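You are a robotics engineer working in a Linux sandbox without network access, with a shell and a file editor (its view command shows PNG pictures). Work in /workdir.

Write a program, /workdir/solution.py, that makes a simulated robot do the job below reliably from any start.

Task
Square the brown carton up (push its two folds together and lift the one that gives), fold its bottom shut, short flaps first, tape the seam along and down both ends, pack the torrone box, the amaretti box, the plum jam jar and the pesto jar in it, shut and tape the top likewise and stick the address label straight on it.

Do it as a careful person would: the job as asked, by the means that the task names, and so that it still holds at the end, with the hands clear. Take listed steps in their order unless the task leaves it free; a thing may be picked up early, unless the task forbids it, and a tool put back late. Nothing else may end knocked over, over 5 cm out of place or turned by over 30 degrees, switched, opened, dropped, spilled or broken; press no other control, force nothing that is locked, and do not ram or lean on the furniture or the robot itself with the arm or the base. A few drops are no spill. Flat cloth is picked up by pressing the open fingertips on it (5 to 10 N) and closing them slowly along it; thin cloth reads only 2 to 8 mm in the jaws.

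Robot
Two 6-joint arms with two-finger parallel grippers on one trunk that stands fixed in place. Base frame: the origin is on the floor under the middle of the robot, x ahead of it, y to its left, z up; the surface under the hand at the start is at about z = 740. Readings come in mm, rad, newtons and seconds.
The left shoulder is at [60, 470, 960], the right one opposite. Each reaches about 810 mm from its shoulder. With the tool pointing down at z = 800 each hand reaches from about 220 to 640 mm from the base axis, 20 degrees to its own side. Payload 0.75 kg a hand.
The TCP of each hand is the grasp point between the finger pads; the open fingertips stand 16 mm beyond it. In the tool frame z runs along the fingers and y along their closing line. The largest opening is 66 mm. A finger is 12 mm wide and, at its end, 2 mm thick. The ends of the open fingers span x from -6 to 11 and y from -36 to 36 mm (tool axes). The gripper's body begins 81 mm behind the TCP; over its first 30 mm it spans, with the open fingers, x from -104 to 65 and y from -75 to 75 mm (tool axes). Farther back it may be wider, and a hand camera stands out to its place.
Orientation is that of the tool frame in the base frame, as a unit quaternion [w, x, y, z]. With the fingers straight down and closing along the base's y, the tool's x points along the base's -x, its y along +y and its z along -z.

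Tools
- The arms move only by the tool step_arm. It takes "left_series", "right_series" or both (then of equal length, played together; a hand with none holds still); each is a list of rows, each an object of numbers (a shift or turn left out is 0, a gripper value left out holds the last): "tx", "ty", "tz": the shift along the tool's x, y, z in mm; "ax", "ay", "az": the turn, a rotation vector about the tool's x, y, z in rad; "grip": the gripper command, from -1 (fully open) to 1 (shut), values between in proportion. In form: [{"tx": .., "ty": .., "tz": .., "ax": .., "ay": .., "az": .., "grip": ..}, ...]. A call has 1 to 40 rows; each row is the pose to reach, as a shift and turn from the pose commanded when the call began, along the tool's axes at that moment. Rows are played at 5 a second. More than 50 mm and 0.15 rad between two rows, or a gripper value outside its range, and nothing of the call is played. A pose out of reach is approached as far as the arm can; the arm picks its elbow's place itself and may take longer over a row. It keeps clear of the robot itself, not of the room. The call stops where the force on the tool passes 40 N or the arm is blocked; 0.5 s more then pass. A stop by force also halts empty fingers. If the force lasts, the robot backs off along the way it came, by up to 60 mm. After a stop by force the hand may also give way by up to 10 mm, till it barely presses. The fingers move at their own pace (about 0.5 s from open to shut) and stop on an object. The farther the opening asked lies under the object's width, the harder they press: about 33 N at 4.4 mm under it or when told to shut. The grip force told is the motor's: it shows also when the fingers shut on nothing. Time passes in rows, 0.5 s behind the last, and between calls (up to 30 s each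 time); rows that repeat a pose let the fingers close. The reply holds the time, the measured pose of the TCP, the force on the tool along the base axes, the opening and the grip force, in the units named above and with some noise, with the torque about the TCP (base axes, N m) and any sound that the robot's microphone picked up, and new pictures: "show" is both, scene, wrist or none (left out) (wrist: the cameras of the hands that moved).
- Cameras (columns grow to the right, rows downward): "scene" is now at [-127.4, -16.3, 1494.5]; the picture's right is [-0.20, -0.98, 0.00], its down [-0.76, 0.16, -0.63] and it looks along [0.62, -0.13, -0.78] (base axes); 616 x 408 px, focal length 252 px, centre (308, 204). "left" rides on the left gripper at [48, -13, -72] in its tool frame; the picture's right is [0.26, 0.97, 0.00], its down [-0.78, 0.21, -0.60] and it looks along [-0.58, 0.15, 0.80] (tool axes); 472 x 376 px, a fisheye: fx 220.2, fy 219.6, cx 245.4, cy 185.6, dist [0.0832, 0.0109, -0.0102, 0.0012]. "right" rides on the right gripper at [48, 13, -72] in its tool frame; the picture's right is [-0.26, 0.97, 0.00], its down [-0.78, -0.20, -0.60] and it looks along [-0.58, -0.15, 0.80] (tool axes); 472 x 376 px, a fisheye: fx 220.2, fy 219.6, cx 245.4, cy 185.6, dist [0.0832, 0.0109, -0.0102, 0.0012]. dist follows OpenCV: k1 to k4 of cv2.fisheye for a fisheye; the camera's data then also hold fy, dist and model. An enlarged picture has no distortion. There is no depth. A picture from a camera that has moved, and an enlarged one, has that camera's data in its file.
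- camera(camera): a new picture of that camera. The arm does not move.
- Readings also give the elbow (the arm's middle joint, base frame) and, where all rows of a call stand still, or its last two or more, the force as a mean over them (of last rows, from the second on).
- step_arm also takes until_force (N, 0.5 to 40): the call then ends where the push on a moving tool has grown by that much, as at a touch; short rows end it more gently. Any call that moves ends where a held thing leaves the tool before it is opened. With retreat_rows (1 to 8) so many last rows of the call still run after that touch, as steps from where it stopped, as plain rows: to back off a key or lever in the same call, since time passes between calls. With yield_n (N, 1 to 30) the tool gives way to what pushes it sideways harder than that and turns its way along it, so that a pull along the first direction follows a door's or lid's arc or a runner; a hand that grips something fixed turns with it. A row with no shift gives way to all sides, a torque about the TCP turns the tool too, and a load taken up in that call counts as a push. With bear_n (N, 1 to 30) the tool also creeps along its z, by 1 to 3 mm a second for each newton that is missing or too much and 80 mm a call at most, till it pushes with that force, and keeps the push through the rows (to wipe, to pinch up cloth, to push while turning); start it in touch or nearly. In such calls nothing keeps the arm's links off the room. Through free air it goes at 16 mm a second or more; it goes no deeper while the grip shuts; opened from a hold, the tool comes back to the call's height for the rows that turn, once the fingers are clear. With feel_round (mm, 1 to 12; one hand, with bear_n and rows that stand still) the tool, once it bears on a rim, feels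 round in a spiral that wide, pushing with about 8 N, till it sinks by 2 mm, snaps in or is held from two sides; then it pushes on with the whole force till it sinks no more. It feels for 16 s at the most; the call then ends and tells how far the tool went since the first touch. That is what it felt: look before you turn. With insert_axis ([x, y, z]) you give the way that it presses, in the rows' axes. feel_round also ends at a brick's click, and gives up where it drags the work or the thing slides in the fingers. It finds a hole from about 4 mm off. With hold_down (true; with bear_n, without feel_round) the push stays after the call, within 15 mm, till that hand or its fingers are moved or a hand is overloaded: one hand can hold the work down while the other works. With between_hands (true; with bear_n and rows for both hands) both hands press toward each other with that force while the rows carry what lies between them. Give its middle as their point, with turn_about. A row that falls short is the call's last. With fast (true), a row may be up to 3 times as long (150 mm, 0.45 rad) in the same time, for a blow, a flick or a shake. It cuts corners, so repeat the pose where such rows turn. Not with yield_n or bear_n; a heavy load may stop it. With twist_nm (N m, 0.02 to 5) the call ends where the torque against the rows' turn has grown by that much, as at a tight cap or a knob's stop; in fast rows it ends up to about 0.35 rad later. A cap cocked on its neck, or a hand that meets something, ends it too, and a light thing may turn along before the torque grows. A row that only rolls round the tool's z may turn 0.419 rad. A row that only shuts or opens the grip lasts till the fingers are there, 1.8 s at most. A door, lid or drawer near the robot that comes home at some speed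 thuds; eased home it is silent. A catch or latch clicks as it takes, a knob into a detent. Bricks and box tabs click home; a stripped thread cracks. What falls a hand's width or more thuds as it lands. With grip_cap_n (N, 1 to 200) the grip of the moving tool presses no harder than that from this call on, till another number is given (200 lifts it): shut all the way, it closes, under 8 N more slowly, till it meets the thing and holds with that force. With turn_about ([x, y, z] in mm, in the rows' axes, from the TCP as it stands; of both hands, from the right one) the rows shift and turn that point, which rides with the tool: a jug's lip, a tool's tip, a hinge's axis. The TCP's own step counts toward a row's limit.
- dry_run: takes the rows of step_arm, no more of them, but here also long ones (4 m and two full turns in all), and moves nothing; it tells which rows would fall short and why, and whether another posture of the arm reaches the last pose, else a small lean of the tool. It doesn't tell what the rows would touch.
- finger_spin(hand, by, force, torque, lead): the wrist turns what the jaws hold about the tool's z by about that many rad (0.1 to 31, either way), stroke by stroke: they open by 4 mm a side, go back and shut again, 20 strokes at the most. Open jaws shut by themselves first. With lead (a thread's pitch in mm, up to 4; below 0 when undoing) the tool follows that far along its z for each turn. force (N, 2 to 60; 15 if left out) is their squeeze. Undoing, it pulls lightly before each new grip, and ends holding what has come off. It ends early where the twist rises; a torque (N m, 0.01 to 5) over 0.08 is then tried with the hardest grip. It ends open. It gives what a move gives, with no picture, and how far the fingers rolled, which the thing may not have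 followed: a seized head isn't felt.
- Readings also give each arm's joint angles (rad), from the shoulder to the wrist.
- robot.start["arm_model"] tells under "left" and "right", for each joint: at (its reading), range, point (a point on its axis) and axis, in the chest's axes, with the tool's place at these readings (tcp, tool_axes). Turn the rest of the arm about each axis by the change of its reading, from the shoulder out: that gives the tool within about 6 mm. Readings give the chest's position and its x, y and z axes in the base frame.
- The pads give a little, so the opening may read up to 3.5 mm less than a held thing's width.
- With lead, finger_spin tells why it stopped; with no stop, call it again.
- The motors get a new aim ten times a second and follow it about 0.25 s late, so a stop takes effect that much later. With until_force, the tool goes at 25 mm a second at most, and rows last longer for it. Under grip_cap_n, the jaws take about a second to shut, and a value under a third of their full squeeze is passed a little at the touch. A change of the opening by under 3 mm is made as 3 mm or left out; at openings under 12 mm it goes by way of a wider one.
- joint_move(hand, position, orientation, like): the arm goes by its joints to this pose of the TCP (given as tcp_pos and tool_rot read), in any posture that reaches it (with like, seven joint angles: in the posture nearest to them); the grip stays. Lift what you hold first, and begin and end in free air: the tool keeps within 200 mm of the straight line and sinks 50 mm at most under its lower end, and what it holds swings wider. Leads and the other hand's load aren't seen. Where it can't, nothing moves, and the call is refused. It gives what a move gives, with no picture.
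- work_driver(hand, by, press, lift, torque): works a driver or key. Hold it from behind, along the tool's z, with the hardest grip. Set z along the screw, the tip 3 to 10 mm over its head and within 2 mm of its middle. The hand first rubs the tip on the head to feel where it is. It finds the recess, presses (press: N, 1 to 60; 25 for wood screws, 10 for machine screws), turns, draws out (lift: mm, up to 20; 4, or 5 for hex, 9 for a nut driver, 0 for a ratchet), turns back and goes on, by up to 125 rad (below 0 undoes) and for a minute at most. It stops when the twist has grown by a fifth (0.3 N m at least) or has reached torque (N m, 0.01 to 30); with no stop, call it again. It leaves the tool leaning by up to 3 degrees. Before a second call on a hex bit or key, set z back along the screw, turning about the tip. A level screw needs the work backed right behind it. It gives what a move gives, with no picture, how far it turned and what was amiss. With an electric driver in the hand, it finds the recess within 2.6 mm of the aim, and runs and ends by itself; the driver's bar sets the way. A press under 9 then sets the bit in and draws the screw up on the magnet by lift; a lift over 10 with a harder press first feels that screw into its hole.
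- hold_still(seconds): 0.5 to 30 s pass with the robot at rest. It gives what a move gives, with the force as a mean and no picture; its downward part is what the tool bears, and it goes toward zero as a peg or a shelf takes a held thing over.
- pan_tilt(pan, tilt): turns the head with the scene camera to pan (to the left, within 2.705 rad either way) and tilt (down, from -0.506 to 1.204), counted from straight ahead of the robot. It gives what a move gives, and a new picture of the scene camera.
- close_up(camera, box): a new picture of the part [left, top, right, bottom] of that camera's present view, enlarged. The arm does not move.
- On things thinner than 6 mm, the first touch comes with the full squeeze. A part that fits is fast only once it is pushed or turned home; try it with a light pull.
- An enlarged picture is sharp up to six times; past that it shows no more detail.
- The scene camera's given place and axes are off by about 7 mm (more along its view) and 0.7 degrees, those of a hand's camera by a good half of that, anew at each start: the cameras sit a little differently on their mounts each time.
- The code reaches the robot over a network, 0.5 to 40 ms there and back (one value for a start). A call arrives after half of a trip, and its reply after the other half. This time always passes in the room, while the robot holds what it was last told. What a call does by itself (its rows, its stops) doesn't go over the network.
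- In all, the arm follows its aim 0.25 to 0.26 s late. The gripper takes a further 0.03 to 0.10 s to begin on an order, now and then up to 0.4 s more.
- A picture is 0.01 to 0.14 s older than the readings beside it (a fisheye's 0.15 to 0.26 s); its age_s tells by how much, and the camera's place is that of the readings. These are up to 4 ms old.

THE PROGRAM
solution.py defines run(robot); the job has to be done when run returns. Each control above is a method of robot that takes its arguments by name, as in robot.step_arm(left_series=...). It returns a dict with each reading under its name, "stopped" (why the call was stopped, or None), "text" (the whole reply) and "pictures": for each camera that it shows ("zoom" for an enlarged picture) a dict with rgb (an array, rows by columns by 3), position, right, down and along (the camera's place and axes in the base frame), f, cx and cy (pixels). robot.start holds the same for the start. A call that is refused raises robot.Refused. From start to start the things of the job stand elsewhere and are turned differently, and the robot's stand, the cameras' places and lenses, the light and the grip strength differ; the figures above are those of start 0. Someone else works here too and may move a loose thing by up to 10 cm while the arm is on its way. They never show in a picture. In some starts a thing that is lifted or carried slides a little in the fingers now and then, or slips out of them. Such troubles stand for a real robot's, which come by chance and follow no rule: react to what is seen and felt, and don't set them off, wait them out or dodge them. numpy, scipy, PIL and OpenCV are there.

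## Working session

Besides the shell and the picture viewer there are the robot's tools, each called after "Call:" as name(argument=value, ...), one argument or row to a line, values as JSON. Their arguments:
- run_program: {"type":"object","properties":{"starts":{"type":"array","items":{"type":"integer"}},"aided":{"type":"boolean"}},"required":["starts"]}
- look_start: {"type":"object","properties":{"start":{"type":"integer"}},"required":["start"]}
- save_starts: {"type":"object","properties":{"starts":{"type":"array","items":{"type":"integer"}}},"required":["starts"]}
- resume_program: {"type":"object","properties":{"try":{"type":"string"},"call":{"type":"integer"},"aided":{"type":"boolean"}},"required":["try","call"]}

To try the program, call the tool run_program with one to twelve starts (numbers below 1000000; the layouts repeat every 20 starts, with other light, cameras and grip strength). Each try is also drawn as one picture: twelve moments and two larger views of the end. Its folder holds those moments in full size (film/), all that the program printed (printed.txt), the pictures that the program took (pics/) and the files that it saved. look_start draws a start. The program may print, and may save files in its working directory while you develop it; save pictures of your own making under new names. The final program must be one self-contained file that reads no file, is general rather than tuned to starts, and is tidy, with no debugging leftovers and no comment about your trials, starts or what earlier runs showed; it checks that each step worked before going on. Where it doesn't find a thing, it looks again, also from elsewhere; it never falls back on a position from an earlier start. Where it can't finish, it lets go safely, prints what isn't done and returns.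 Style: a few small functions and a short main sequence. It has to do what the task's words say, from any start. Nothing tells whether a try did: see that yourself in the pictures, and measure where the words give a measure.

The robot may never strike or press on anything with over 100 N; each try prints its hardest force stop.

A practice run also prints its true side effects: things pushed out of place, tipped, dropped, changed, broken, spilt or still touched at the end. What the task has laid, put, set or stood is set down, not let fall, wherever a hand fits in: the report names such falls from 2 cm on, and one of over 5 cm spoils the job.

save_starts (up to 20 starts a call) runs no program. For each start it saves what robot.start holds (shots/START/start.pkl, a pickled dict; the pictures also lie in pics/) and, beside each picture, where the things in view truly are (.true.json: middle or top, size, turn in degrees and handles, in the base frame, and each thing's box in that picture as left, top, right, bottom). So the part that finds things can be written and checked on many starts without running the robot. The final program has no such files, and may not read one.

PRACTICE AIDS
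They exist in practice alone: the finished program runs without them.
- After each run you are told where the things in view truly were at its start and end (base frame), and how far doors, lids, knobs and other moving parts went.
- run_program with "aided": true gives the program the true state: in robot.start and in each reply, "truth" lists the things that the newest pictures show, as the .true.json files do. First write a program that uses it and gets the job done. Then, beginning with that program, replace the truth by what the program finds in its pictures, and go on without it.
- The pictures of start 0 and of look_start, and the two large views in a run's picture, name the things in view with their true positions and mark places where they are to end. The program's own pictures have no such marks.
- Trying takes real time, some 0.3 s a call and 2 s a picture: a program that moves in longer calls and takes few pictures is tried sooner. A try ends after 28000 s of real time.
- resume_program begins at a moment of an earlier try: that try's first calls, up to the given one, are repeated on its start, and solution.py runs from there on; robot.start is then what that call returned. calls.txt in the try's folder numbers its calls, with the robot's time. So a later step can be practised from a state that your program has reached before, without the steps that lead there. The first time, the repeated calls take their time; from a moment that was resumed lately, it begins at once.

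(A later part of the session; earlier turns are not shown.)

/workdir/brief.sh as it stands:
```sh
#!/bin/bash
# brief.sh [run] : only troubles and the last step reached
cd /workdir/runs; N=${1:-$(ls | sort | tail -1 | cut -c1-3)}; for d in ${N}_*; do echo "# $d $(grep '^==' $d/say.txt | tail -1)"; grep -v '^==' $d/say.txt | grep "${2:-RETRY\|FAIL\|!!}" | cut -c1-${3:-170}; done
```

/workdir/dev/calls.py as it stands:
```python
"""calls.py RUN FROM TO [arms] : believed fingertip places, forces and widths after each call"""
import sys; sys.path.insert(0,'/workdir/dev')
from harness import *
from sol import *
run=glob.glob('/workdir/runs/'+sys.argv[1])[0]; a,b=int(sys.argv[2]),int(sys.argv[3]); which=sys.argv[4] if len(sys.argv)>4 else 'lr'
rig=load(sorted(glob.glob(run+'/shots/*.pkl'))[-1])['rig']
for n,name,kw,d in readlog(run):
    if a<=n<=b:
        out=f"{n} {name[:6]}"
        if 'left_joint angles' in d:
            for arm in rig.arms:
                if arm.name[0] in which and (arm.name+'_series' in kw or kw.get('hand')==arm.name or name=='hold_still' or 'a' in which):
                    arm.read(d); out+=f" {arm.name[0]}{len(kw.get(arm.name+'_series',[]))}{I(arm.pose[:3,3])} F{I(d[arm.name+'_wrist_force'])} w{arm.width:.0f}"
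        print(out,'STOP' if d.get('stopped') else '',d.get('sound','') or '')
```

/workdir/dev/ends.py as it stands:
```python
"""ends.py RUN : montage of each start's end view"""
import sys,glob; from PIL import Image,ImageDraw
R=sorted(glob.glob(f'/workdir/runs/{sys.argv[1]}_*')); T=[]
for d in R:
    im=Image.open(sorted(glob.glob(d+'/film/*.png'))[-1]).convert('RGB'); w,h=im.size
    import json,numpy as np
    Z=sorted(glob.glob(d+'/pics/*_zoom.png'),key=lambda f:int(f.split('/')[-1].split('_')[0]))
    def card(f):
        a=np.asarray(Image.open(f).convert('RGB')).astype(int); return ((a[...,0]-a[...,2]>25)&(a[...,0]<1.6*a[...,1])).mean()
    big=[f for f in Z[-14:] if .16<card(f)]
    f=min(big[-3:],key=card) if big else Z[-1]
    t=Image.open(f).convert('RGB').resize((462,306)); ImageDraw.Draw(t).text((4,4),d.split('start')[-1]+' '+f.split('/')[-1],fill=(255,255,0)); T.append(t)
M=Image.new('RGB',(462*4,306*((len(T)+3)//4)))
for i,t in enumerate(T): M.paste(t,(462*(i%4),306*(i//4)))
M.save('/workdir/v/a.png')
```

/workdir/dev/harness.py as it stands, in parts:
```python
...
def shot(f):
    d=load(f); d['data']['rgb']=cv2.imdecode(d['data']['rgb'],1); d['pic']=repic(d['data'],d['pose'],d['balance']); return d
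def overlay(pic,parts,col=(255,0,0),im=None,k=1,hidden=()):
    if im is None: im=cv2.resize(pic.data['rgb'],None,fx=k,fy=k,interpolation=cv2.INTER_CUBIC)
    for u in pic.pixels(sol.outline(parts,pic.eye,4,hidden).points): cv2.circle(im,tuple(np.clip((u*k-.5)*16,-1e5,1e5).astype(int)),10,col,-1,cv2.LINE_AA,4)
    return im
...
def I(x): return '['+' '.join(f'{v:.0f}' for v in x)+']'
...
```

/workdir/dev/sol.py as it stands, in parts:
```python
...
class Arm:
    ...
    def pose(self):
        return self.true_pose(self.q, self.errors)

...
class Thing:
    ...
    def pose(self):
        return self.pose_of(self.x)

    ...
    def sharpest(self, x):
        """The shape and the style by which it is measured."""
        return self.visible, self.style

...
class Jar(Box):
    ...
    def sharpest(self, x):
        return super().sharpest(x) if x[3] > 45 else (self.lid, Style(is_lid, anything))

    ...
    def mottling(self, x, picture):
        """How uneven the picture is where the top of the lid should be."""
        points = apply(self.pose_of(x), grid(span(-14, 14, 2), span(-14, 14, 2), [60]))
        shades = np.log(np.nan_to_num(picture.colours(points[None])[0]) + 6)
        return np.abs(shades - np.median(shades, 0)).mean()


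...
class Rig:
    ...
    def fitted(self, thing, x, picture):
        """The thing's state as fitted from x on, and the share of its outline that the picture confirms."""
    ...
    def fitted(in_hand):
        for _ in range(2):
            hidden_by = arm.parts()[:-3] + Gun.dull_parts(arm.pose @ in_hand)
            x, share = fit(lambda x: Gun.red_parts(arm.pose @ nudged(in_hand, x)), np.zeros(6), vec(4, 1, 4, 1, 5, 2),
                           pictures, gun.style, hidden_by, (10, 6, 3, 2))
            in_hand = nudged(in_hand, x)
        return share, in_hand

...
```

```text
truly, at the end (base frame, mm): brown carton middle [406.0, -154.0, 797.0], turned -57.0 degrees; address label middle [373.0, -184.0, 855.0], turned -147.0 degrees; brown carton right top flap middle [380.0, -266.0, 848.0], turned to 92.2 degrees (shut 90.0, open 0.0); red tape gun middle [359.0, -534.0, 769.0], turned 0.0 degrees; brown carton right wall middle [403.0, -299.0, 797.0], turned to 87.6 degrees (shut 90.0, open 0.0); brown carton back top flap middle [306.0, -227.0, 853.0], turned to 90.2 degrees (shut 90.0, open 0.0); brown carton front top flap middle [372.0, -176.0, 853.0], turned to 90.3 degrees (shut 90.0, open 0.0); brown carton back wall middle [272.0, -249.0, 797.0], turned to 92.4 degrees (shut 90.0, open 0.0); brown carton left top flap middle [299.0, -137.0, 849.0], turned to 90.1 degrees (shut 90.0, open 0.0)
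truly, parts that move: brown carton left bottom flap turns from 90 (shut) to 0 (open) degrees: 0 at the start, 0 to 167.9 on the way, 89.7 at the end; brown carton front bottom flap turns from 90 (shut) to 0 (open) degrees: 0 at the start, -0.1 to 90.6 on the way, 90 at the end; brown carton left wall turns from 90 (shut) to 0 (open) degrees: 2 at the start, 2 to 135 on the way, 87.6 at the end; brown carton back bottom flap turns from 90 (shut) to 0 (open) degrees: 0 at the start, -0.2 to 90.6 on the way, 90 at the end; brown carton back wall turns from 90 (shut) to 0 (open) degrees: 178 at the start, 45 to 178 on the way, 92.4 at the end; brown carton left top flap turns from 90 (shut) to 0 (open) degrees: 0 at the start, -112 to 143.5 on the way, 90.1 at the end; brown carton front top flap turns from 90 (shut) to 0 (open) degrees: 0 at the start, -108.3 to 90.3 on the way, 90.3 at the end; brown carton back top flap turns from 90 (shut) to 0 (open) degrees: 0 at the start, -103.7 to 90.4 on the way, 90.2 at the end

start 280: the program ran to its end; ended at 1284 s after 909 calls; force stops 0; side effects: none; picture: runs/115_start280/film.png
truly, at the start (base frame, mm): brown carton middle [357.0, -122.0, 742.0], turned -78.0 degrees; torrone box middle [370.0, 230.0, 755.0], turned 90.0 degrees; brown carton inside top [309.0, -133.0, 823.0], turned -78.0 degrees; amaretti box middle [451.0, 140.0, 758.0], turned 88.0 degrees; plum jam jar middle [285.0, 119.0, 770.0], turned -88.0 degrees; pesto jar middle [268.0, 240.0, 770.0], turned -101.0 degrees; address label middle [580.0, 196.0, 815.0], turned -70.0 degrees; brown carton left bottom flap middle [260.0, -107.0, 748.0], turned to 0.0 degrees (shut 90.0, open 0.0); brown carton front bottom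 flap middle [263.0, -143.0, 742.0], turned to 0.0 degrees (shut 90.0, open 0.0); brown carton left wall middle [350.0, -88.0, 748.0], turned to 2.0 degrees (shut 90.0, open 0.0); brown carton left top flap middle [440.0, -68.0, 748.0], turned to 0.0 degrees (shut 90.0, open 0.0); brown carton back bottom flap middle [297.0, -299.0, 751.0], turned to 0.0 degrees (shut 90.0, open 0.0); label feeder middle [604.0, 205.0, 777.0], turned -70.0 degrees; brown carton front top flap middle [451.0, -101.0, 742.0], turned to 0.0 degrees (shut 90.0, open 0.0); brown carton back wall middle [392.0, -278.0, 751.0], turned to 178.0 degrees (shut 90.0, open 0.0); brown carton back top flap middle [486.0, -258.0, 751.0], turned to 0.0 degrees (shut 90.0, open 0.0)
truly, at the end (base frame, mm): brown carton middle [410.0, -149.0, 797.0], turned -57.0 degrees; address label middle [381.0, -178.0, 855.0], turned -147.0 degrees; brown carton right top flap middle [384.0, -261.0, 848.0], turned to 92.2 degrees (shut 90.0, open 0.0); brown carton right wall middle [407.0, -294.0, 797.0], turned to 87.8 degrees (shut 90.0, open 0.0); red tape gun middle [511.0, -444.0, 769.0], turned 16.0 degrees; brown carton back top flap middle [310.0, -222.0, 853.0], turned to 90.2 degrees (shut 90.0, open 0.0); brown carton back wall middle [276.0, -244.0, 797.0], turned to 92.2 degrees (shut 90.0, open 0.0); brown carton front top flap middle [376.0, -172.0, 853.0], turned to 90.3 degrees (shut 90.0, open 0.0); brown carton left top flap middle [302.0, -132.0, 849.0], turned to 90.0 degrees (shut 90.0, open 0.0); label feeder middle [604.0, 205.0, 777.0], turned -70.0 degrees
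truly, parts that move: brown carton left bottom flap turns from 90 (shut) to 0 (open) degrees: 0 at the start, 0 to 164 on the way, 89.7 at the end; brown carton front bottom flap turns from 90 (shut) to 0 (open) degrees: 0 at the start, 0 to 90.5 on the way, 90 at the end; brown carton left wall turns from 90 (shut) to 0 (open) degrees: 2 at the start, 2 to 135 on the way, 87.8 at the end; brown carton left top flap turns from 90 (shut) to 0 (open) degrees: 0 at the start, -108.7 to 143.5 on the way, 90 at the end; brown carton back bottom flap turns from 90 (shut) to 0 (open) degrees: 0 at the start, -0.1 to 90.5 on the way, 90 at the end; brown carton front top flap turns from 90 (shut) to 0 (open) degrees: 0 at the start, -106.7 to 90.3 on the way, 90.3 at the end; brown carton back wall turns from 90 (shut) to 0 (open) degrees: 178 at the start, 45 to 178 on the way, 92.2 at the end; brown carton back top flap turns from 90 (shut) to 0 (open) degrees: 0 at the start, -107.6 to 90.4 on the way, 90.2 at the end

start 281: the program ran to its end; ended at 1237 s after 875 calls; force stops 0; side effects: none; picture: runs/115_start281/film.png
truly, at the start (base frame, mm): brown carton middle [468.0, -93.0, 742.0], turned -92.0 degrees; torrone box middle [485.0, 149.0, 755.0], turned 35.0 degrees; brown carton inside top [419.0, -91.0, 823.0], turned -92.0 degrees; amaretti box middle [477.0, 274.0, 758.0], turned -5.0 degrees; plum jam jar middle [339.0, 110.0, 770.0], turned -73.0 degrees; pesto jar middle [298.0, 189.0, 770.0], turned -90.0 degrees; address label middle [620.0, 188.0, 815.0], turned -74.0 degrees; brown carton left bottom flap middle [377.0, -54.0, 748.0], turned to 0.0 degrees (shut 90.0, open 0.0); brown carton front bottom flap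 middle [372.0, -89.0, 742.0], turned to 0.0 degrees (shut 90.0, open 0.0); brown carton back bottom flap middle [365.0, -248.0, 751.0], turned to 0.0 degrees (shut 90.0, open 0.0); brown carton left wall middle [470.0, -58.0, 748.0], turned to 2.0 degrees (shut 90.0, open 0.0); brown carton back wall middle [461.0, -253.0, 751.0], turned to 178.0 degrees (shut 90.0, open 0.0); brown carton left top flap middle [562.0, -62.0, 748.0], turned to 0.0 degrees (shut 90.0, open 0.0); brown carton front top flap middle [565.0, -97.0, 742.0], turned to 0.0 degrees (shut 90.0, open 0.0); label feeder middle [645.0, 195.0, 777.0], turned -74.0 degrees; brown carton back top flap middle [558.0, -257.0, 751.0], turned to 0.0 degrees (shut 90.0, open 0.0)
truly, at the end (base frame, mm): brown carton middle [436.0, -152.0, 797.0], turned -57.0 degrees; address label middle [406.0, -182.0, 855.0], turned -147.0 degrees; brown carton right top flap middle [410.0, -265.0, 848.0], turned to 92.2 degrees (shut 90.0, open 0.0); brown carton right wall middle [434.0, -298.0, 797.0], turned to 87.7 degrees (shut 90.0, open 0.0); brown carton back top flap middle [337.0, -226.0, 853.0], turned to 90.2 degrees (shut 90.0, open 0.0); red tape gun middle [555.0, -467.0, 769.0], turned 9.0 degrees; brown carton back wall middle [303.0, -248.0, 797.0], turned to 92.3 degrees (shut 90.0, open 0.0); brown carton front top flap middle [402.0, -175.0, 853.0], turned to 90.3 degrees (shut 90.0, open 0.0); brown carton left top flap middle [328.0, -136.0, 849.0], turned to 90.0 degrees (shut 90.0, open 0.0)
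truly, parts that move: brown carton left bottom flap turns from 90 (shut) to 0 (open) degrees: 0 at the start, 0 to 163.4 on the way, 89.7 at the end; brown carton front bottom flap turns from 90 (shut) to 0 (open) degrees: 0 at the start, 0 to 90.5 on the way, 90 at the end; brown carton back bottom flap turns from 90 (shut) to 0 (open) degrees: 0 at the start, 0 to 90.6 on the way, 90 at the end; brown carton left wall turns from 90 (shut) to 0 (open) degrees: 2 at the start, 2 to 135 on the way, 87.7 at the end; brown carton back wall turns from 90 (shut) to 0 (open) degrees: 178 at the start, 45 to 178 on the way, 92.3 at the end; brown carton left top flap turns from 90 (shut) to 0 (open) degrees: 0 at the start, -108.3 to 143.7 on the way, 90 at the end; brown carton front top flap turns from 90 (shut) to 0 (open) degrees: 0 at the start, -106 to 90.3 on the way, 90.3 at the end; brown carton back top flap turns from 90 (shut) to 0 (open) degrees: 0 at the start, -107.7 to 90.4 on the way, 90.2 at the end

start 282: the program ran to its end; ended at 1320 s after 953 calls; force stops 0; side effects: none; picture: runs/115_start282/film.png
truly, at the start (base frame, mm): brown carton middle [387.0, -164.0, 742.0], turned -61.0 degrees; torrone box middle [315.0, 50.0, 755.0], turned -90.0 degrees; brown carton inside top [343.0, -187.0, 823.0], turned -61.0 degrees; amaretti box middle [397.0, 77.0, 758.0], turned -88.0 degrees; plum jam jar middle [237.0, -7.0, 770.0], turned 7.0 degrees; pesto jar middle [225.0, 67.0, 770.0], turned -88.0 degrees; address label middle [498.0, 108.0, 815.0], turned -82.0 degrees; brown carton front bottom flap middle [302.0, -210.0, 742.0], turned to 0.0 degrees (shut 90.0, open 0.0); brown carton left bottom flap middle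 [289.0, -177.0, 748.0], turned to 0.0 degrees (shut 90.0, open 0.0); brown carton left wall middle [370.0, -133.0, 748.0], turned to 2.0 degrees (shut 90.0, open 0.0); brown carton back bottom flap middle [379.0, -350.0, 751.0], turned to 0.0 degrees (shut 90.0, open 0.0); label feeder middle [524.0, 111.0, 777.0], turned -82.0 degrees; brown carton back wall middle [464.0, -304.0, 751.0], turned to 178.0 degrees (shut 90.0, open 0.0); brown carton left top flap middle [451.0, -89.0, 748.0], turned to 0.0 degrees (shut 90.0, open 0.0); brown carton front top flap middle [471.0, -117.0, 742.0], turned to 0.0 degrees (shut 90.0, open 0.0); brown carton back top flap middle [548.0, -258.0, 751.0], turned to 0.0 degrees (shut 90.0, open 0.0)
truly, at the end (base frame, mm): brown carton middle [403.0, -150.0, 797.0], turned -57.0 degrees; address label middle [368.0, -175.0, 855.0], turned -148.0 degrees; brown carton right top flap middle [375.0, -261.0, 848.0], turned to 92.2 degrees (shut 90.0, open 0.0); red tape gun middle [456.0, -549.0, 769.0], turned 30.0 degrees; brown carton right wall middle [398.0, -295.0, 797.0], turned to 87.7 degrees (shut 90.0, open 0.0); brown carton back top flap middle [302.0, -221.0, 853.0], turned to 90.2 degrees (shut 90.0, open 0.0); brown carton front top flap middle [368.0, -171.0, 853.0], turned to 90.3 degrees (shut 90.0, open 0.0); brown carton back wall middle [268.0, -243.0, 797.0], turned to 92.3 degrees (shut 90.0, open 0.0); brown carton left top flap middle [296.0, -131.0, 849.0], turned to 90.0 degrees (shut 90.0, open 0.0)
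truly, parts that move: brown carton front bottom flap turns from 90 (shut) to 0 (open) degrees: 0 at the start, 0 to 90.6 on the way, 90 at the end; brown carton left bottom flap turns from 90 (shut) to 0 (open) degrees: 0 at the start, 0 to 166 on the way, 89.7 at the end; brown carton left wall turns from 90 (shut) to 0 (open) degrees: 2 at the start, 2 to 135 on the way, 87.7 at the end; brown carton back bottom flap turns from 90 (shut) to 0 (open) degrees: 0 at the start, 0 to 90.6 on the way, 90 at the end; brown carton back wall turns from 90 (shut) to 0 (open) degrees: 178 at the start, 45 to 178 on the way, 92.3 at the end; brown carton left top flap turns from 90 (shut) to 0 (open) degrees: 0 at the start, -110.5 to 143.5 on the way, 90 at the end; brown carton front top flap turns from 90 (shut) to 0 (open) degrees: 0 at the start, -107.2 to 90.3 on the way, 90.3 at the end; brown carton back top flap turns from 90 (shut) to 0 (open) degrees: 0 at the start, -103.9 to 90.4 on the way, 90.2 at the end

start 283: the program ran to its end; ended at 1286 s after 942 calls; force stops 0; side effects: none; picture: runs/115_start283/film.png
truly, at the start (base frame, mm): torrone box middle [313.0, 33.0, 755.0], turned 51.0 degrees; brown carton inside top [336.0, -176.0, 823.0], turned -107.0 degrees; amaretti box middle [447.0, 56.0, 758.0], turned -80.0 degrees; plum jam jar middle [270.0, 156.0, 770.0], turned 31.0 degrees; pesto jar middle [434.0, 205.0, 770.0], turned 59.0 degrees; address label middle [558.0, 45.0, 815.0], turned -97.0 degrees; brown carton left wall middle [393.0, -156.0, 748.0], turned to 2.0 degrees (shut 90.0, open 0.0); brown carton left bottom flap middle [305.0, -130.0, 748.0], turned to 0.0 degrees (shut 90.0, open 0.0);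 brown carton front bottom flap middle [291.0, -162.0, 742.0], turned to 0.0 degrees (shut 90.0, open 0.0); brown carton left top flap middle [482.0, -183.0, 748.0], turned to 0.0 degrees (shut 90.0, open 0.0); brown carton back wall middle [337.0, -343.0, 751.0], turned to 178.0 degrees (shut 90.0, open 0.0); brown carton front top flap middle [475.0, -218.0, 742.0], turned to 0.0 degrees (shut 90.0, open 0.0); brown carton back bottom flap middle [244.0, -315.0, 751.0], turned to 0.0 degrees (shut 90.0, open 0.0); brown carton back top flap middle [429.0, -371.0, 751.0], turned to 0.0 degrees (shut 90.0, open 0.0); label feeder middle [584.0, 42.0, 777.0], turned -97.0 degrees; red tape gun middle [442.0, -546.0, 769.0], turned -2.0 degrees
truly, at the end (base frame, mm): brown carton middle [406.0, -149.0, 797.0], turned -56.0 degrees; address label middle [376.0, -176.0, 855.0], turned -146.0 degrees; brown carton right top flap middle [381.0, -261.0, 848.0], turned to 92.3 degrees (shut 90.0, open 0.0); red tape gun middle [445.0, -545.0, 769.0], turned -2.0 degrees; brown carton right wall middle [405.0, -294.0, 797.0], turned to 87.7 degrees (shut 90.0, open 0.0); brown carton back top flap middle [308.0, -223.0, 853.0], turned to 90.2 degrees (shut 90.0, open 0.0); brown carton back wall middle [274.0, -246.0, 797.0], turned to 92.3 degrees (shut 90.0, open 0.0); brown carton front top flap middle [372.0, -172.0, 853.0], turned to 90.3 degrees (shut 90.0, open 0.0); brown carton left top flap middle [299.0, -133.0, 849.0], turned to 90.0 degrees (shut 90.0, open 0.0)
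truly, parts that move: brown carton left wall turns from 90 (shut) to 0 (open) degrees: 2 at the start, 2 to 135 on the way, 87.7 at the end; brown carton left bottom flap turns from 90 (shut) to 0 (open) degrees: 0 at the start, 0 to 159.8 on the way, 89.7 at the end; brown carton front bottom flap turns from 90 (shut) to 0 (open) degrees: 0 at the start, -0.8 to 90.5 on the way, 90 at the end; brown carton left top flap turns from 90 (shut) to 0 (open) degrees: 0 at the start, -110.7 to 143.7 on the way, 90 at the end; brown carton back wall turns from 90 (shut) to 0 (open) degrees: 178 at the start, 45 to 178 on the way, 92.3 at the end; brown carton front top flap turns from 90 (shut) to 0 (open) degrees: 0 at the start, -105.6 to 90.3 on the way, 90.3 at the end; brown carton back bottom flap turns from 90 (shut) to 0 (open) degrees: 0 at the start, -0.9 to 90.6 on the way, 90 at the end; brown carton back top flap turns from 90 (shut) to 0 (open) degrees: 0 at the start, -103.6 to 90.4 on the way, 90.2 at the end

start 284: the program ran to its end; ended at 1286 s after 932 calls; force stops 0; side effects: none; picture: runs/115_start284/film.png
truly, at the start (base frame, mm): brown carton middle [345.0, -70.0, 742.0], turned -90.0 degrees; torrone box middle [310.0, 145.0, 755.0], turned -89.0 degrees; brown carton inside top [295.0, -70.0, 823.0], turned -90.0 degrees; amaretti box middle [393.0, 140.0, 758.0], turned -89.0 degrees; plum jam jar middle [227.0, 105.0, 770.0], turned -90.0 degrees; pesto jar middle [364.0, 256.0, 770.0], turned -9.0 degrees; address label middle [505.0, 140.0, 815.0], turned -90.0 degrees; label feeder middle [531.0, 140.0, 777.0], turned -90.0 degrees; brown carton left wall middle [345.0, -35.0, 748.0], turned to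 2.0 degrees (shut 90.0, open 0.0); brown carton left bottom flap middle [253.0, -35.0, 748.0], turned to 0.0 degrees (shut 90.0, open 0.0); brown carton front bottom flap middle [249.0, -70.0, 742.0], turned to 0.0 degrees (shut 90.0, open 0.0); brown carton back wall middle [345.0, -230.0, 751.0], turned to 178.0 degrees (shut 90.0, open 0.0); brown carton left top flap middle [437.0, -35.0, 748.0], turned to 0.0 degrees (shut 90.0, open 0.0); brown carton front top flap middle [441.0, -70.0, 742.0], turned to 0.0 degrees (shut 90.0, open 0.0); brown carton back bottom flap middle [249.0, -230.0, 751.0], turned to 0.0 degrees (shut 90.0, open 0.0); brown carton back top flap middle [441.0, -230.0, 751.0], turned to 0.0 degrees (shut 90.0, open 0.0)
truly, at the end (base frame, mm): brown carton middle [408.0, -151.0, 797.0], turned -57.0 degrees; address label middle [381.0, -178.0, 855.0], turned -147.0 degrees; red tape gun middle [371.0, -446.0, 769.0], turned 9.0 degrees; brown carton right top flap middle [380.0, -263.0, 848.0], turned to 92.2 degrees (shut 90.0, open 0.0); brown carton right wall middle [403.0, -296.0, 797.0], turned to 87.7 degrees (shut 90.0, open 0.0); brown carton back top flap middle [308.0, -223.0, 853.0], turned to 90.1 degrees (shut 90.0, open 0.0); brown carton front top flap middle [373.0, -173.0, 853.0], turned to 90.3 degrees (shut 90.0, open 0.0); brown carton back wall middle [273.0, -244.0, 797.0], turned to 92.3 degrees (shut 90.0, open 0.0); brown carton left top flap middle [301.0, -133.0, 849.0], turned to 90.0 degrees (shut 90.0, open 0.0); label feeder middle [531.0, 140.0, 777.0], turned -90.0 degrees
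truly, parts that move: brown carton left wall turns from 90 (shut) to 0 (open) degrees: 2 at the start, 2 to 135 on the way, 87.7 at the end; brown carton left bottom flap turns from 90 (shut) to 0 (open) degrees: 0 at the start, 0 to 164 on the way, 89.7 at the end; brown carton front bottom flap turns from 90 (shut) to 0 (open) degrees: 0 at the start, 0 to 90.5 on the way, 90 at the end; brown carton back wall turns from 90 (shut) to 0 (open) degrees: 178 at the start, 45 to 178 on the way, 92.3 at the end; brown carton left top flap turns from 90 (shut) to 0 (open) degrees: 0 at the start, -107.4 to 143.7 on the way, 90 at the end; brown carton front top flap turns from 90 (shut) to 0 (open) degrees: 0 at the start, -103.1 to 90.3 on the way, 90.3 at the end; brown carton back bottom flap turns from 90 (shut) to 0 (open) degrees: 0 at the start, 0 to 90.6 on the way, 90 at the end; brown carton back top flap turns from 90 (shut) to 0 (open) degrees: 0 at the start, -105.7 to 90.3 on the way, 90.1 at the end

start 285: the program ran to its end; ended at 1290 s after 923 calls; force stops 1, the hardest at 48 N; side effects: none; picture: runs/115_start285/film.png
truly, at the start (base frame, mm): brown carton middle [360.0, -98.0, 742.0], turned -73.0 degrees; torrone box middle [411.0, 310.0, 755.0], turned -157.0 degrees; brown carton inside top [312.0, -112.0, 823.0], turned -73.0 degrees; amaretti box middle [520.0, 127.0, 758.0], turned -88.0 degrees; plum jam jar middle [419.0, 104.0, 770.0], turned 80.0 degrees; pesto jar middle [322.0, 118.0, 770.0], turned 150.0 degrees; address label middle [607.0, 115.0, 815.0], turned -98.0 degrees; brown carton left bottom flap middle [261.0, -91.0, 748.0], turned to 0.0 degrees (shut 90.0, open 0.0); brown carton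 front bottom flap middle [267.0, -126.0, 742.0], turned to 0.0 degrees (shut 90.0, open 0.0); brown carton left wall middle [350.0, -64.0, 748.0], turned to 2.0 degrees (shut 90.0, open 0.0); brown carton left top flap middle [438.0, -38.0, 748.0], turned to 0.0 degrees (shut 90.0, open 0.0); label feeder middle [632.0, 112.0, 777.0], turned -98.0 degrees; brown carton front top flap middle [452.0, -71.0, 742.0], turned to 0.0 degrees (shut 90.0, open 0.0); brown carton back bottom flap middle [313.0, -279.0, 751.0], turned to 0.0 degrees (shut 90.0, open 0.0); brown carton back wall middle [405.0, -251.0, 751.0], turned to 178.0 degrees (shut 90.0, open 0.0); brown carton back top flap middle [498.0, -224.0, 751.0], turned to 0.0 degrees (shut 90.0, open 0.0)
truly, at the end (base frame, mm): brown carton middle [437.0, -159.0, 797.0], turned -59.0 degrees; address label middle [405.0, -189.0, 855.0], turned -149.0 degrees; brown carton right top flap middle [407.0, -270.0, 848.0], turned to 92.2 degrees (shut 90.0, open 0.0); brown carton right wall middle [429.0, -304.0, 797.0], turned to 87.7 degrees (shut 90.0, open 0.0); brown carton back top flap middle [335.0, -228.0, 853.0], turned to 90.2 degrees (shut 90.0, open 0.0); red tape gun middle [523.0, -436.0, 769.0], turned 11.0 degrees; brown carton back wall middle [300.0, -250.0, 797.0], turned to 92.3 degrees (shut 90.0, open 0.0); brown carton front top flap middle [402.0, -180.0, 853.0], turned to 90.3 degrees (shut 90.0, open 0.0); brown carton left top flap middle [330.0, -139.0, 849.0], turned to 90.0 degrees (shut 90.0, open 0.0); brown carton left wall middle [308.0, -105.0, 797.0], turned to 87.7 degrees (shut 90.0, open 0.0)
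truly, parts that move: brown carton left bottom flap turns from 90 (shut) to 0 (open) degrees: 0 at the start, 0 to 162.1 on the way, 89.7 at the end; brown carton front bottom flap turns from 90 (shut) to 0 (open) degrees: 0 at the start, 0 to 90.5 on the way, 90 at the end; brown carton left wall turns from 90 (shut) to 0 (open) degrees: 2 at the start, 2 to 135 on the way, 87.7 at the end; brown carton left top flap turns from 90 (shut) to 0 (open) degrees: 0 at the start, -106.6 to 143.6 on the way, 90 at the end; brown carton front top flap turns from 90 (shut) to 0 (open) degrees: 0 at the start, -104.8 to 90.3 on the way, 90.3 at the end; brown carton back bottom flap turns from 90 (shut) to 0 (open) degrees: 0 at the start, 0 to 90.6 on the way, 90 at the end; brown carton back wall turns from 90 (shut) to 0 (open) degrees: 178 at the start, 45 to 178 on the way, 92.3 at the end; brown carton back top flap turns from 90 (shut) to 0 (open) degrees: 0 at the start, -107.6 to 90.4 on the way, 90.2 at the end

start 286: the program ran to its end; ended at 1254 s after 890 calls; force stops 0; side effects: none; picture: runs/115_start286/film.png
truly, at the start (base frame, mm): brown carton middle [372.0, -134.0, 742.0], turned -99.0 degrees; torrone box middle [317.0, 86.0, 755.0], turned -98.0 degrees; brown carton inside top [323.0, -126.0, 823.0], turned -99.0 degrees; amaretti box middle [368.0, 255.0, 758.0], turned 61.0 degrees; plum jam jar middle [399.0, 83.0, 770.0], turned -1.0 degrees; pesto jar middle [232.0, 165.0, 770.0], turned -177.0 degrees; address label middle [506.0, 173.0, 815.0], turned -90.0 degrees; brown carton left wall middle [377.0, -99.0, 748.0], turned to 2.0 degrees (shut 90.0, open 0.0); brown carton left bottom flap middle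 [286.0, -85.0, 748.0], turned to 0.0 degrees (shut 90.0, open 0.0); brown carton front bottom flap middle [277.0, -119.0, 742.0], turned to 0.0 degrees (shut 90.0, open 0.0); brown carton left top flap middle [469.0, -113.0, 748.0], turned to 0.0 degrees (shut 90.0, open 0.0); brown carton front top flap middle [467.0, -148.0, 742.0], turned to 0.0 degrees (shut 90.0, open 0.0); brown carton back wall middle [348.0, -292.0, 751.0], turned to 178.0 degrees (shut 90.0, open 0.0); brown carton back bottom flap middle [253.0, -277.0, 751.0], turned to 0.0 degrees (shut 90.0, open 0.0); brown carton back top flap middle [443.0, -306.0, 751.0], turned to 0.0 degrees (shut 90.0, open 0.0); leaflet middle [625.0, -162.0, 873.0], turned -95.0 degrees
truly, at the end (base frame, mm): brown carton middle [409.0, -152.0, 797.0], turned -57.0 degrees; address label middle [380.0, -181.0, 855.0], turned -147.0 degrees; red tape gun middle [442.0, -499.0, 769.0], turned 6.0 degrees; brown carton right top flap middle [383.0, -264.0, 848.0], turned to 92.2 degrees (shut 90.0, open 0.0); brown carton right wall middle [406.0, -298.0, 797.0], turned to 87.6 degrees (shut 90.0, open 0.0); brown carton back top flap middle [310.0, -225.0, 853.0], turned to 90.2 degrees (shut 90.0, open 0.0); brown carton front top flap middle [375.0, -175.0, 853.0], turned to 90.3 degrees (shut 90.0, open 0.0); brown carton back wall middle [276.0, -247.0, 797.0], turned to 92.4 degrees (shut 90.0, open 0.0); brown carton left top flap middle [302.0, -135.0, 849.0], turned to 90.0 degrees (shut 90.0, open 0.0); label feeder middle [532.0, 173.0, 777.0], turned -90.0 degrees; leaflet middle [631.0, -160.0, 873.0], turned -95.0 degrees
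truly, parts that move: brown carton left wall turns from 90 (shut) to 0 (open) degrees: 2 at the start, 2 to 135 on the way, 87.6 at the end; brown carton left bottom flap turns from 90 (shut) to 0 (open) degrees: 0 at the start, 0 to 169.3 on the way, 89.7 at the end; brown carton front bottom flap turns from 90 (shut) to 0 (open) degrees: 0 at the start, 0 to 90.6 on the way, 90 at the end; brown carton left top flap turns from 90 (shut) to 0 (open) degrees: 0 at the start, -109.9 to 143.5 on the way, 90 at the end; brown carton front top flap turns from 90 (shut) to 0 (open) degrees: 0 at the start, -107 to 90.3 on the way, 90.3 at the end; brown carton back wall turns from 90 (shut) to 0 (open) degrees: 178 at the start, 45 to 178 on the way, 92.4 at the end; brown carton back bottom flap turns from 90 (shut) to 0 (open) degrees: 0 at the start, 0 to 90.5 on the way, 90 at the end; brown carton back top flap turns from 90 (shut) to 0 (open) degrees: 0 at the start, -103.7 to 90.4 on the way, 90.2 at the end

start 287: the program ran to its end; ended at 1282 s after 925 calls; force stops 0; side effects: none; picture: runs/115_start287/film.png
truly, at the start (base frame, mm): brown carton middle [445.0, -120.0, 742.0], turned -90.0 degrees; torrone box middle [485.0, 195.0, 755.0], turned 174.0 degrees; brown carton inside top [395.0, -120.0, 823.0], turned -90.0 degrees; amaretti box middle [493.0, 90.0, 758.0], turned -89.0 degrees; plum jam jar middle [405.0, 52.0, 770.0], turned 145.0 degrees; pesto jar middle [337.0, 182.0, 770.0], turned -23.0 degrees; address label middle [605.0, 90.0, 815.0], turned -90.0 degrees; brown carton left bottom flap middle [353.0, -85.0, 748.0], turned to 0.0 degrees (shut 90.0, open 0.0); brown carton front bottom flap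 middle [349.0, -120.0, 742.0], turned to 0.0 degrees (shut 90.0, open 0.0); brown carton left wall middle [445.0, -85.0, 748.0], turned to 2.0 degrees (shut 90.0, open 0.0); brown carton back bottom flap middle [349.0, -280.0, 751.0], turned to 0.0 degrees (shut 90.0, open 0.0); label feeder middle [631.0, 90.0, 777.0], turned -90.0 degrees; brown carton back wall middle [445.0, -280.0, 751.0], turned to 178.0 degrees (shut 90.0, open 0.0); brown carton left top flap middle [537.0, -85.0, 748.0], turned to 0.0 degrees (shut 90.0, open 0.0); brown carton front top flap middle [541.0, -120.0, 742.0], turned to 0.0 degrees (shut 90.0, open 0.0)
truly, at the end (base frame, mm): brown carton middle [434.0, -153.0, 797.0], turned -58.0 degrees; address label middle [403.0, -181.0, 855.0], turned -149.0 degrees; brown carton right top flap middle [405.0, -265.0, 848.0], turned to 92.3 degrees (shut 90.0, open 0.0); red tape gun middle [470.0, -498.0, 769.0], turned 8.0 degrees; brown carton right wall middle [428.0, -299.0, 797.0], turned to 87.6 degrees (shut 90.0, open 0.0); brown carton back top flap middle [333.0, -224.0, 853.0], turned to 90.1 degrees (shut 90.0, open 0.0); brown carton back wall middle [299.0, -245.0, 797.0], turned to 92.4 degrees (shut 90.0, open 0.0); brown carton front top flap middle [400.0, -175.0, 853.0], turned to 90.3 degrees (shut 90.0, open 0.0); brown carton left top flap middle [327.0, -134.0, 849.0], turned to 90.0 degrees (shut 90.0, open 0.0)
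truly, parts that move: brown carton left bottom flap turns from 90 (shut) to 0 (open) degrees: 0 at the start, 0 to 164.3 on the way, 89.7 at the end; brown carton front bottom flap turns from 90 (shut) to 0 (open) degrees: 0 at the start, 0 to 90.5 on the way, 90 at the end; brown carton left wall turns from 90 (shut) to 0 (open) degrees: 2 at the start, 2 to 135 on the way, 87.6 at the end; brown carton back bottom flap turns from 90 (shut) to 0 (open) degrees: 0 at the start, 0 to 90.5 on the way, 90 at the end; brown carton back wall turns from 90 (shut) to 0 (open) degrees: 178 at the start, 45 to 178 on the way, 92.4 at the end; brown carton left top flap turns from 90 (shut) to 0 (open) degrees: 0 at the start, -107.1 to 143.9 on the way, 90 at the end; brown carton front top flap turns from 90 (shut) to 0 (open) degrees: 0 at the start, -107.1 to 90.3 on the way, 90.3 at the end; brown carton back top flap turns from 90 (shut) to 0 (open) degrees: 0 at the start, -108.2 to 90.3 on the way, 90.1 at the end
```

```bash
cd /workdir && ./brief.sh 115 "RETRY\|FAIL\|!\|MISS" 190; python3 dev/ends.py 115
```

```text
# 115_start276 == 23 call 944 t 1306 real 3042
  !! stopped 289 stopped in row 9 (right hand): the held thing left the tool; the comma
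   RETRY 523 'the flaps spring back') spread_long_flaps:1637 bend:1624
# 115_start277 == 23 call 922 t 1271 real 2994
   214 hand amarett MISS 0.00 [410 97 -93]  
   216 head amarett MISS 0.00 [410 107 -93]  
   RETRY 216 'the amaretti box is not where it was left') set_aside:1875 draw_out:1851 confirm:1780
   223 head amarett MISS 0.00 [410 107 -93]  
  ! 236 left hand out of reach, approached as far as the arm can row 21 (row 21: the arm can't take that pose from this posture; short by 7.0 mm and 0.105 rad)
  ! 237 left hand out of reach, approached as far as the arm can row 1 (row 1: the arm can't take that pose from this posture; short by 8.0 mm and 0.105 rad)
  ! 238 left hand out of reach, approached as far as the arm can row 1 (row 1: the arm can't take that pose from this posture; short by 6.0 mm and 0.087 rad)
  !! stopped 299 stopped in row 3 (right hand): the held thing left the tool; the comma
# 115_start278 == 23 call 904 t 1277 real 2980
   RETRY 735 'the tape gun was moved') tape_seam:2209 take_gun:2108 take:1723 check_unmoved:1714
# 115_start279 == 23 call 910 t 1278 real 3054
   RETRY 140 'the torrone box was moved') set_aside:1876 move_to:1801 carry:1745 take:1723 check_unmoved:1714
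  !! stopped 300 stopped in row 2 (right hand): the held thing left the tool; the comma
# 115_start280 == 23 call 909 t 1284 real 3005
   5 head carton MISS 0.34 [350 -120 12 2 0 0 0 0]  
   8 head carton MISS 0.32 [350 -130 12 2 0 0 0 0]  
   216 hand plum ja MISS 0.60 [275 114 0 0]  
   RETRY 216 'the plum jam jar is not to be seen under the hand') set_aside:1876 move_to:1801 carry:1745 take:1723
  !! stopped 299 stopped in row 12 (right hand): the held thing left the tool; the comm
  ! 862 left hand out of reach, approached as far as the arm can row 1 (row 1: the arm can't take that pose from this posture; short by 0.0 mm and 0.052 rad)
# 115_start281 == 23 call 875 t 1238 real 2871
  !! stopped 255 stopped in row 9 (right hand): the held thing left the tool; the comma
   346 head tape gu MISS 0.37 [521 -534 18 0]  
# 115_start282 == 23 call 953 t 1320 real 3125
  ! 169 left hand out of reach, approached as far as the arm can row 3 (row 3: the arm would meet the robot's body; short by 11.0 mm and 0.0 rad)
  ! 170 left hand out of reach, approached as far as the arm can row 1 (row 1: the arm would meet the robot's body; short by 9.0 mm and 0.017 rad)
  ! 171 left hand out of reach, approached as far as the arm can row 1 (row 1: the arm would meet the robot's body; short by 10.0 mm and 0.0 rad)
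   RETRY 171 'a hand is held up') set_aside:1876 move_to:1801 carry:1745 take:1725 reach:1010
  ! 186 left hand out of reach, approached as far as the arm can row 2 (row 2: the arm would meet the robot's body; short by 6.0 mm and 0.0 rad)
  ! 187 left hand out of reach, approached as far as the arm can row 1 (row 1: the arm would meet the robot's body; short by 8.0 mm and 0.0 rad)
   RETRY 187 'a hand is held up') set_aside:1876 move_to:1801 carry:1745 take:1725 reach:1010
  ! 204 left hand out of reach, approached as far as the arm can row 3 (row 3: the arm would meet the robot's body; short by 8.0 mm and 0.0 rad)
  !! stopped 329 stopped in row 12 (right hand): the held thing left the tool; the comm
# 115_start283 == 23 call 942 t 1286 real 2986
   RETRY 141 'the torrone box was moved') set_aside:1876 move_to:1801 carry:1745 take:1723 check_unmoved:1714
  !! stopped 319 stopped in row 3 (right hand): the held thing left the tool; the comma
# 115_start284 == 23 call 932 t 1286 real 3091
  !! stopped 147 stopped in row 6 (left hand): the held thing left the tool; the comman
   RETRY 147 'a move was stopped (stopped in row 6 (left hand): the held thing left the tool; the command set_aside:1876 move_to:1801 carry:1748 play:985 recover:999
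  !! stopped 310 stopped in row 8 (right hand): the held thing left the tool; the comma
  ! 884 left hand out of reach, approached as far as the arm can row 1 (row 1: the arm can't take that pose from this posture; short by 0.0 mm and 0.052 rad)
# 115_start285 == 23 call 923 t 1290 real 3013
  !! stopped 222 stopped in row 2 (left hand): the force on the tool passed its limit a
   RETRY 222 'a move was stopped (stopped in row 2 (left hand): the force on the tool passed its limit at set_aside:1876 move_to:1801 carry:1745 take:1725 reach:1007 play:985 recover:999
  !! stopped 310 stopped in row 12 (right hand): the held thing left the tool; the comm
  ! 875 left hand out of reach, approached as far as the arm can row 1 (row 1: the arm can't take that pose from this posture; short by 0.0 mm and 0.052 rad)
# 115_start286 == 23 call 890 t 1254 real 3059
   185 hand pesto j MISS 0.06 [259 100 0 0]  
   RETRY 185 'the pesto jar is not to be seen under the hand') set_aside:1876 move_to:1801 carry:1745 take:1723
  ! 844 left hand out of reach, approached as far as the arm can row 1 (row 1: the arm can't take that pose from this posture; short by 0.0 mm and 0.07 rad)
# 115_start287 == 23 call 925 t 1282 real 2969
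  !! stopped 295 stopped in row 10 (right hand): the held thing left the tool; the comm
```

View /workdir/v/a.png

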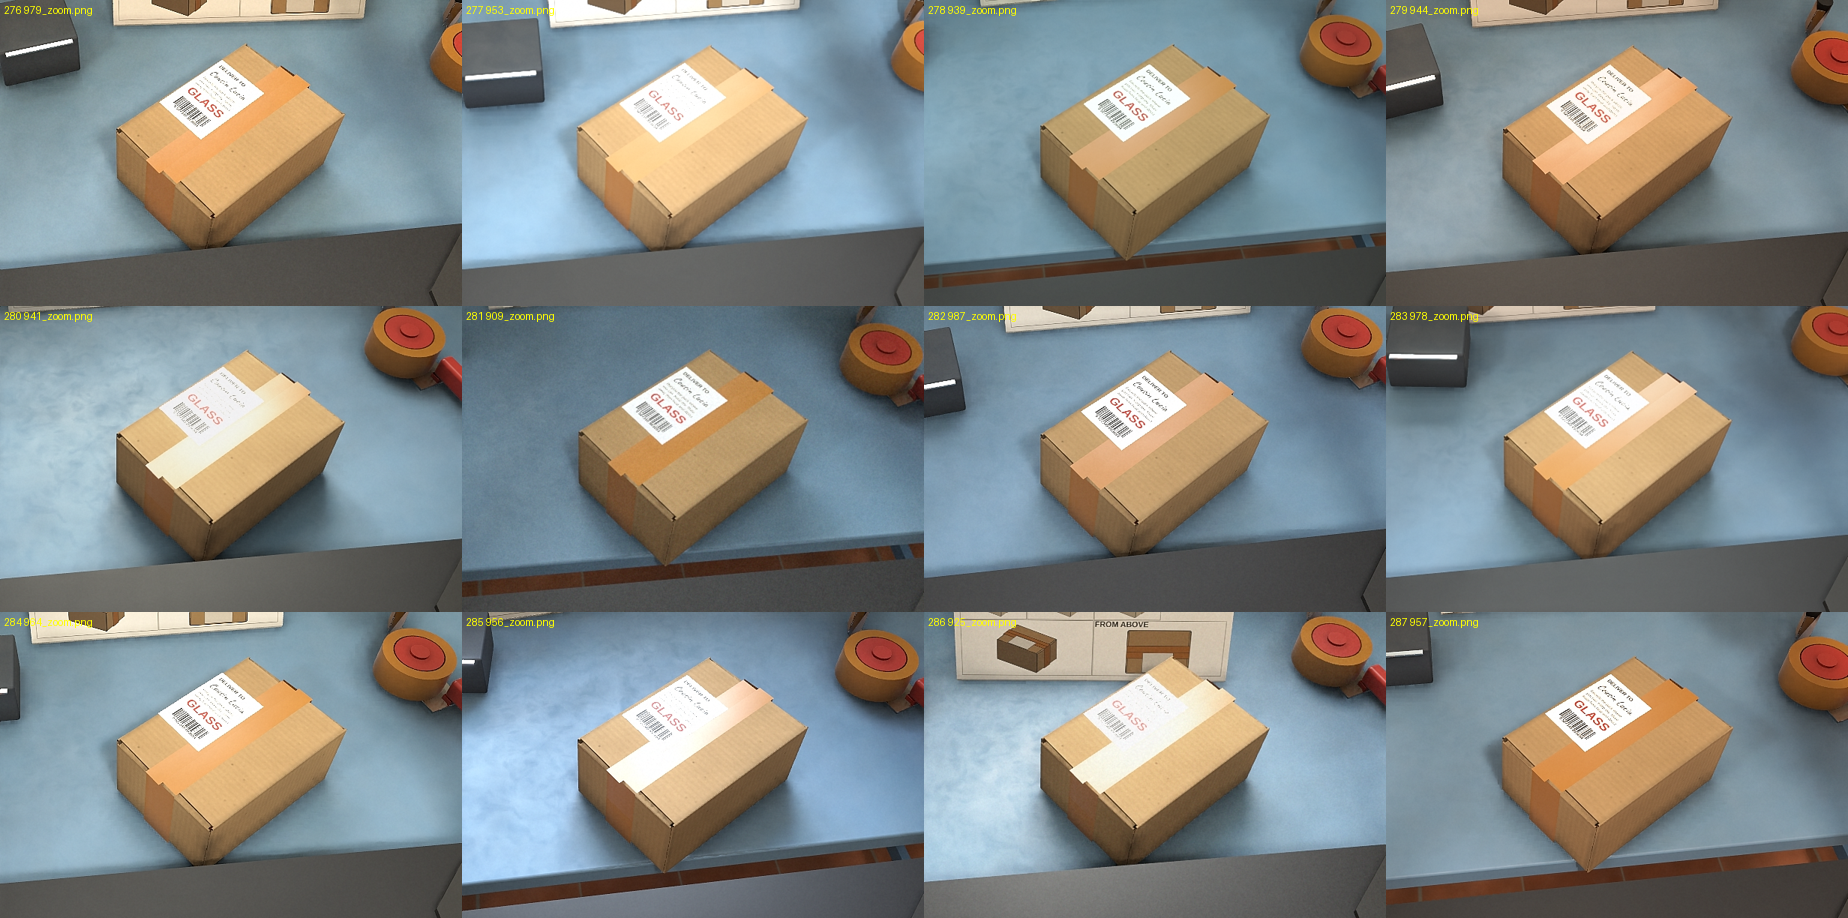

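```bash
cd /workdir/dev && cat > t115.py <<'E'
from harness import *
ims=[]
for run,n,g in (('280',213,2),('280',216,2),('285',217,1),('285',220,1),('282',167,3),('282',184,3),('277',207,1),('277',214,1)):
    F=sorted(glob.glob(f'/workdir/runs/115_start{run}/shots/*.pkl')); f=min(F,key=lambda f:abs(int(f[-8:-4])-n))
    d=shot(f); rig,pic=d['rig'],d['pic']; th=min(rig.goods,key=lambda t:sol.norm(t.x[:2]-rig.left.pose[:2,3]))
    x,s=rig.fitted(th,th.x,pic); print(f[-28:],th.name,I(th.x),I(x),round(s,2),isinstance(th,sol.Jar) and round(th.mottling(x,pic),2),I(rig.left.pose[:3,3]),rig.left.pose[:3,:3].round(2).T.tolist())
    ims.append(cv2.resize(overlay(pic,th.sharpest(x)[0](x)),(472,376)))
cv2.imwrite('/workdir/v/a.png',np.vstack([np.hstack(ims[:4]),np.hstack(ims[4:])])[:,:,::-1])
E
python3 t115.py; cd ..; python3 dev/calls.py 115_start285 214 232 l | cut -c1-170; python3 dev/calls.py 115_start282 166 172 l | cut -c1-170
```

```text
/115_start280/shots/0213.pkl plum jam jar [283 117 0 0] [280 114 0 0] 0.9 0.16 [282 115 836] [[-1.0, 0.01, -0.0], [0.01, 1.0, -0.0], [0.0, -0.0, -1.0]]
/115_start280/shots/0216.pkl plum jam jar [280 114 -0 0] [280 114 0 0] 0.8 0.18 [281 115 795] [[-1.0, -0.0, -0.0], [-0.0, 1.0, -0.0], [0.0, -0.0, -1.0]]
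/115_start285/shots/0217.pkl amaretti box [498 129 -95] [497 129 -95] 0.9 False [498 129 831] [[-0.07, -0.9, 0.42], [-1.0, 0.08, 0.0], [-0.04, -0.42, -0.91]]
/115_start285/shots/0220.pkl amaretti box [497 129 -95] [497 129 -95] 0.94 False [497 129 792] [[-0.08, -0.9, 0.42], [-1.0, 0.08, -0.0], [-0.03, -0.42, -0.91]]
/115_start282/shots/0168.pkl pesto jar [224 63 -0 0] [223 64 -0 0] 1.0 0.18 [224 64 794] [[-0.45, -0.79, 0.42], [-0.87, 0.49, 0.0], [-0.21, -0.37, -0.91]]
/115_start282/shots/0185.pkl pesto jar [225 62 -0 0] [224 62 -0 0] 0.97 0.04 [225 63 794] [[0.45, 0.79, -0.42], [0.87, -0.5, -0.01], [-0.22, -0.36, -0.91]]
/115_start277/shots/0208.pkl amaretti box [395 43 -89] [395 42 -89] 1.0 False [396 42 852] [[-1.0, -0.01, -0.0], [-0.01, 1.0, -0.0], [0.01, -0.0, -1.0]]
/115_start277/shots/0214.pkl amaretti box [360 42 -89] [360 42 -89] 0.0 False [360 42 852] [[-1.0, -0.02, 0.0], [-0.02, 1.0, -0.0], [-0.0, -0.0, -1.0]]
214 joint_ l0[465 130 836] F[-2 -0 2] w66  
215 joint_ l0[498 129 831] F[1 -0 2] w66  
216 hold_s l0[498 129 831] F[1 -0 2] w66  
217 camera  
218 step_a l3[497 129 792] F[1 -0 3] w66  
219 hold_s l0[497 129 792] F[1 -1 3] w66  
220 camera  
221 step_a l3[499 127 778] F[-20 13 26] w63  
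222 step_a l2[498 128 779] F[-7 4 7] w64 STOP 
223 step_a l1[498 127 779] F[-4 3 6] w64  
224 step_a l9[502 146 902] F[1 -1 -4] w66  
225 step_a  
226 step_a  
227 joint_ l0[392 478 1019] F[6 -2 1] w66  
228 joint_  
229 close_  
230 step_a l1[390 478 1019] F[6 -0 2] w33  
231 joint_ l0[497 127 852] F[-10 7 0] w33  
232 hold_s l0[498 126 851] F[-10 7 -0] w33  
166 step_a l3[225 63 795] F[1 -1 3] w66  
167 hold_s l0[224 64 794] F[1 -1 3] w66  
168 camera  
169 step_a l3[224 65 770] F[2 -1 3] w66  
170 step_a l1[223 64 770] F[1 -0 2] w66  
171 step_a l1[222 65 769] F[1 -1 3] w66  
172 step_a l1[222 65 769] F[1 -0 3] w66  
```

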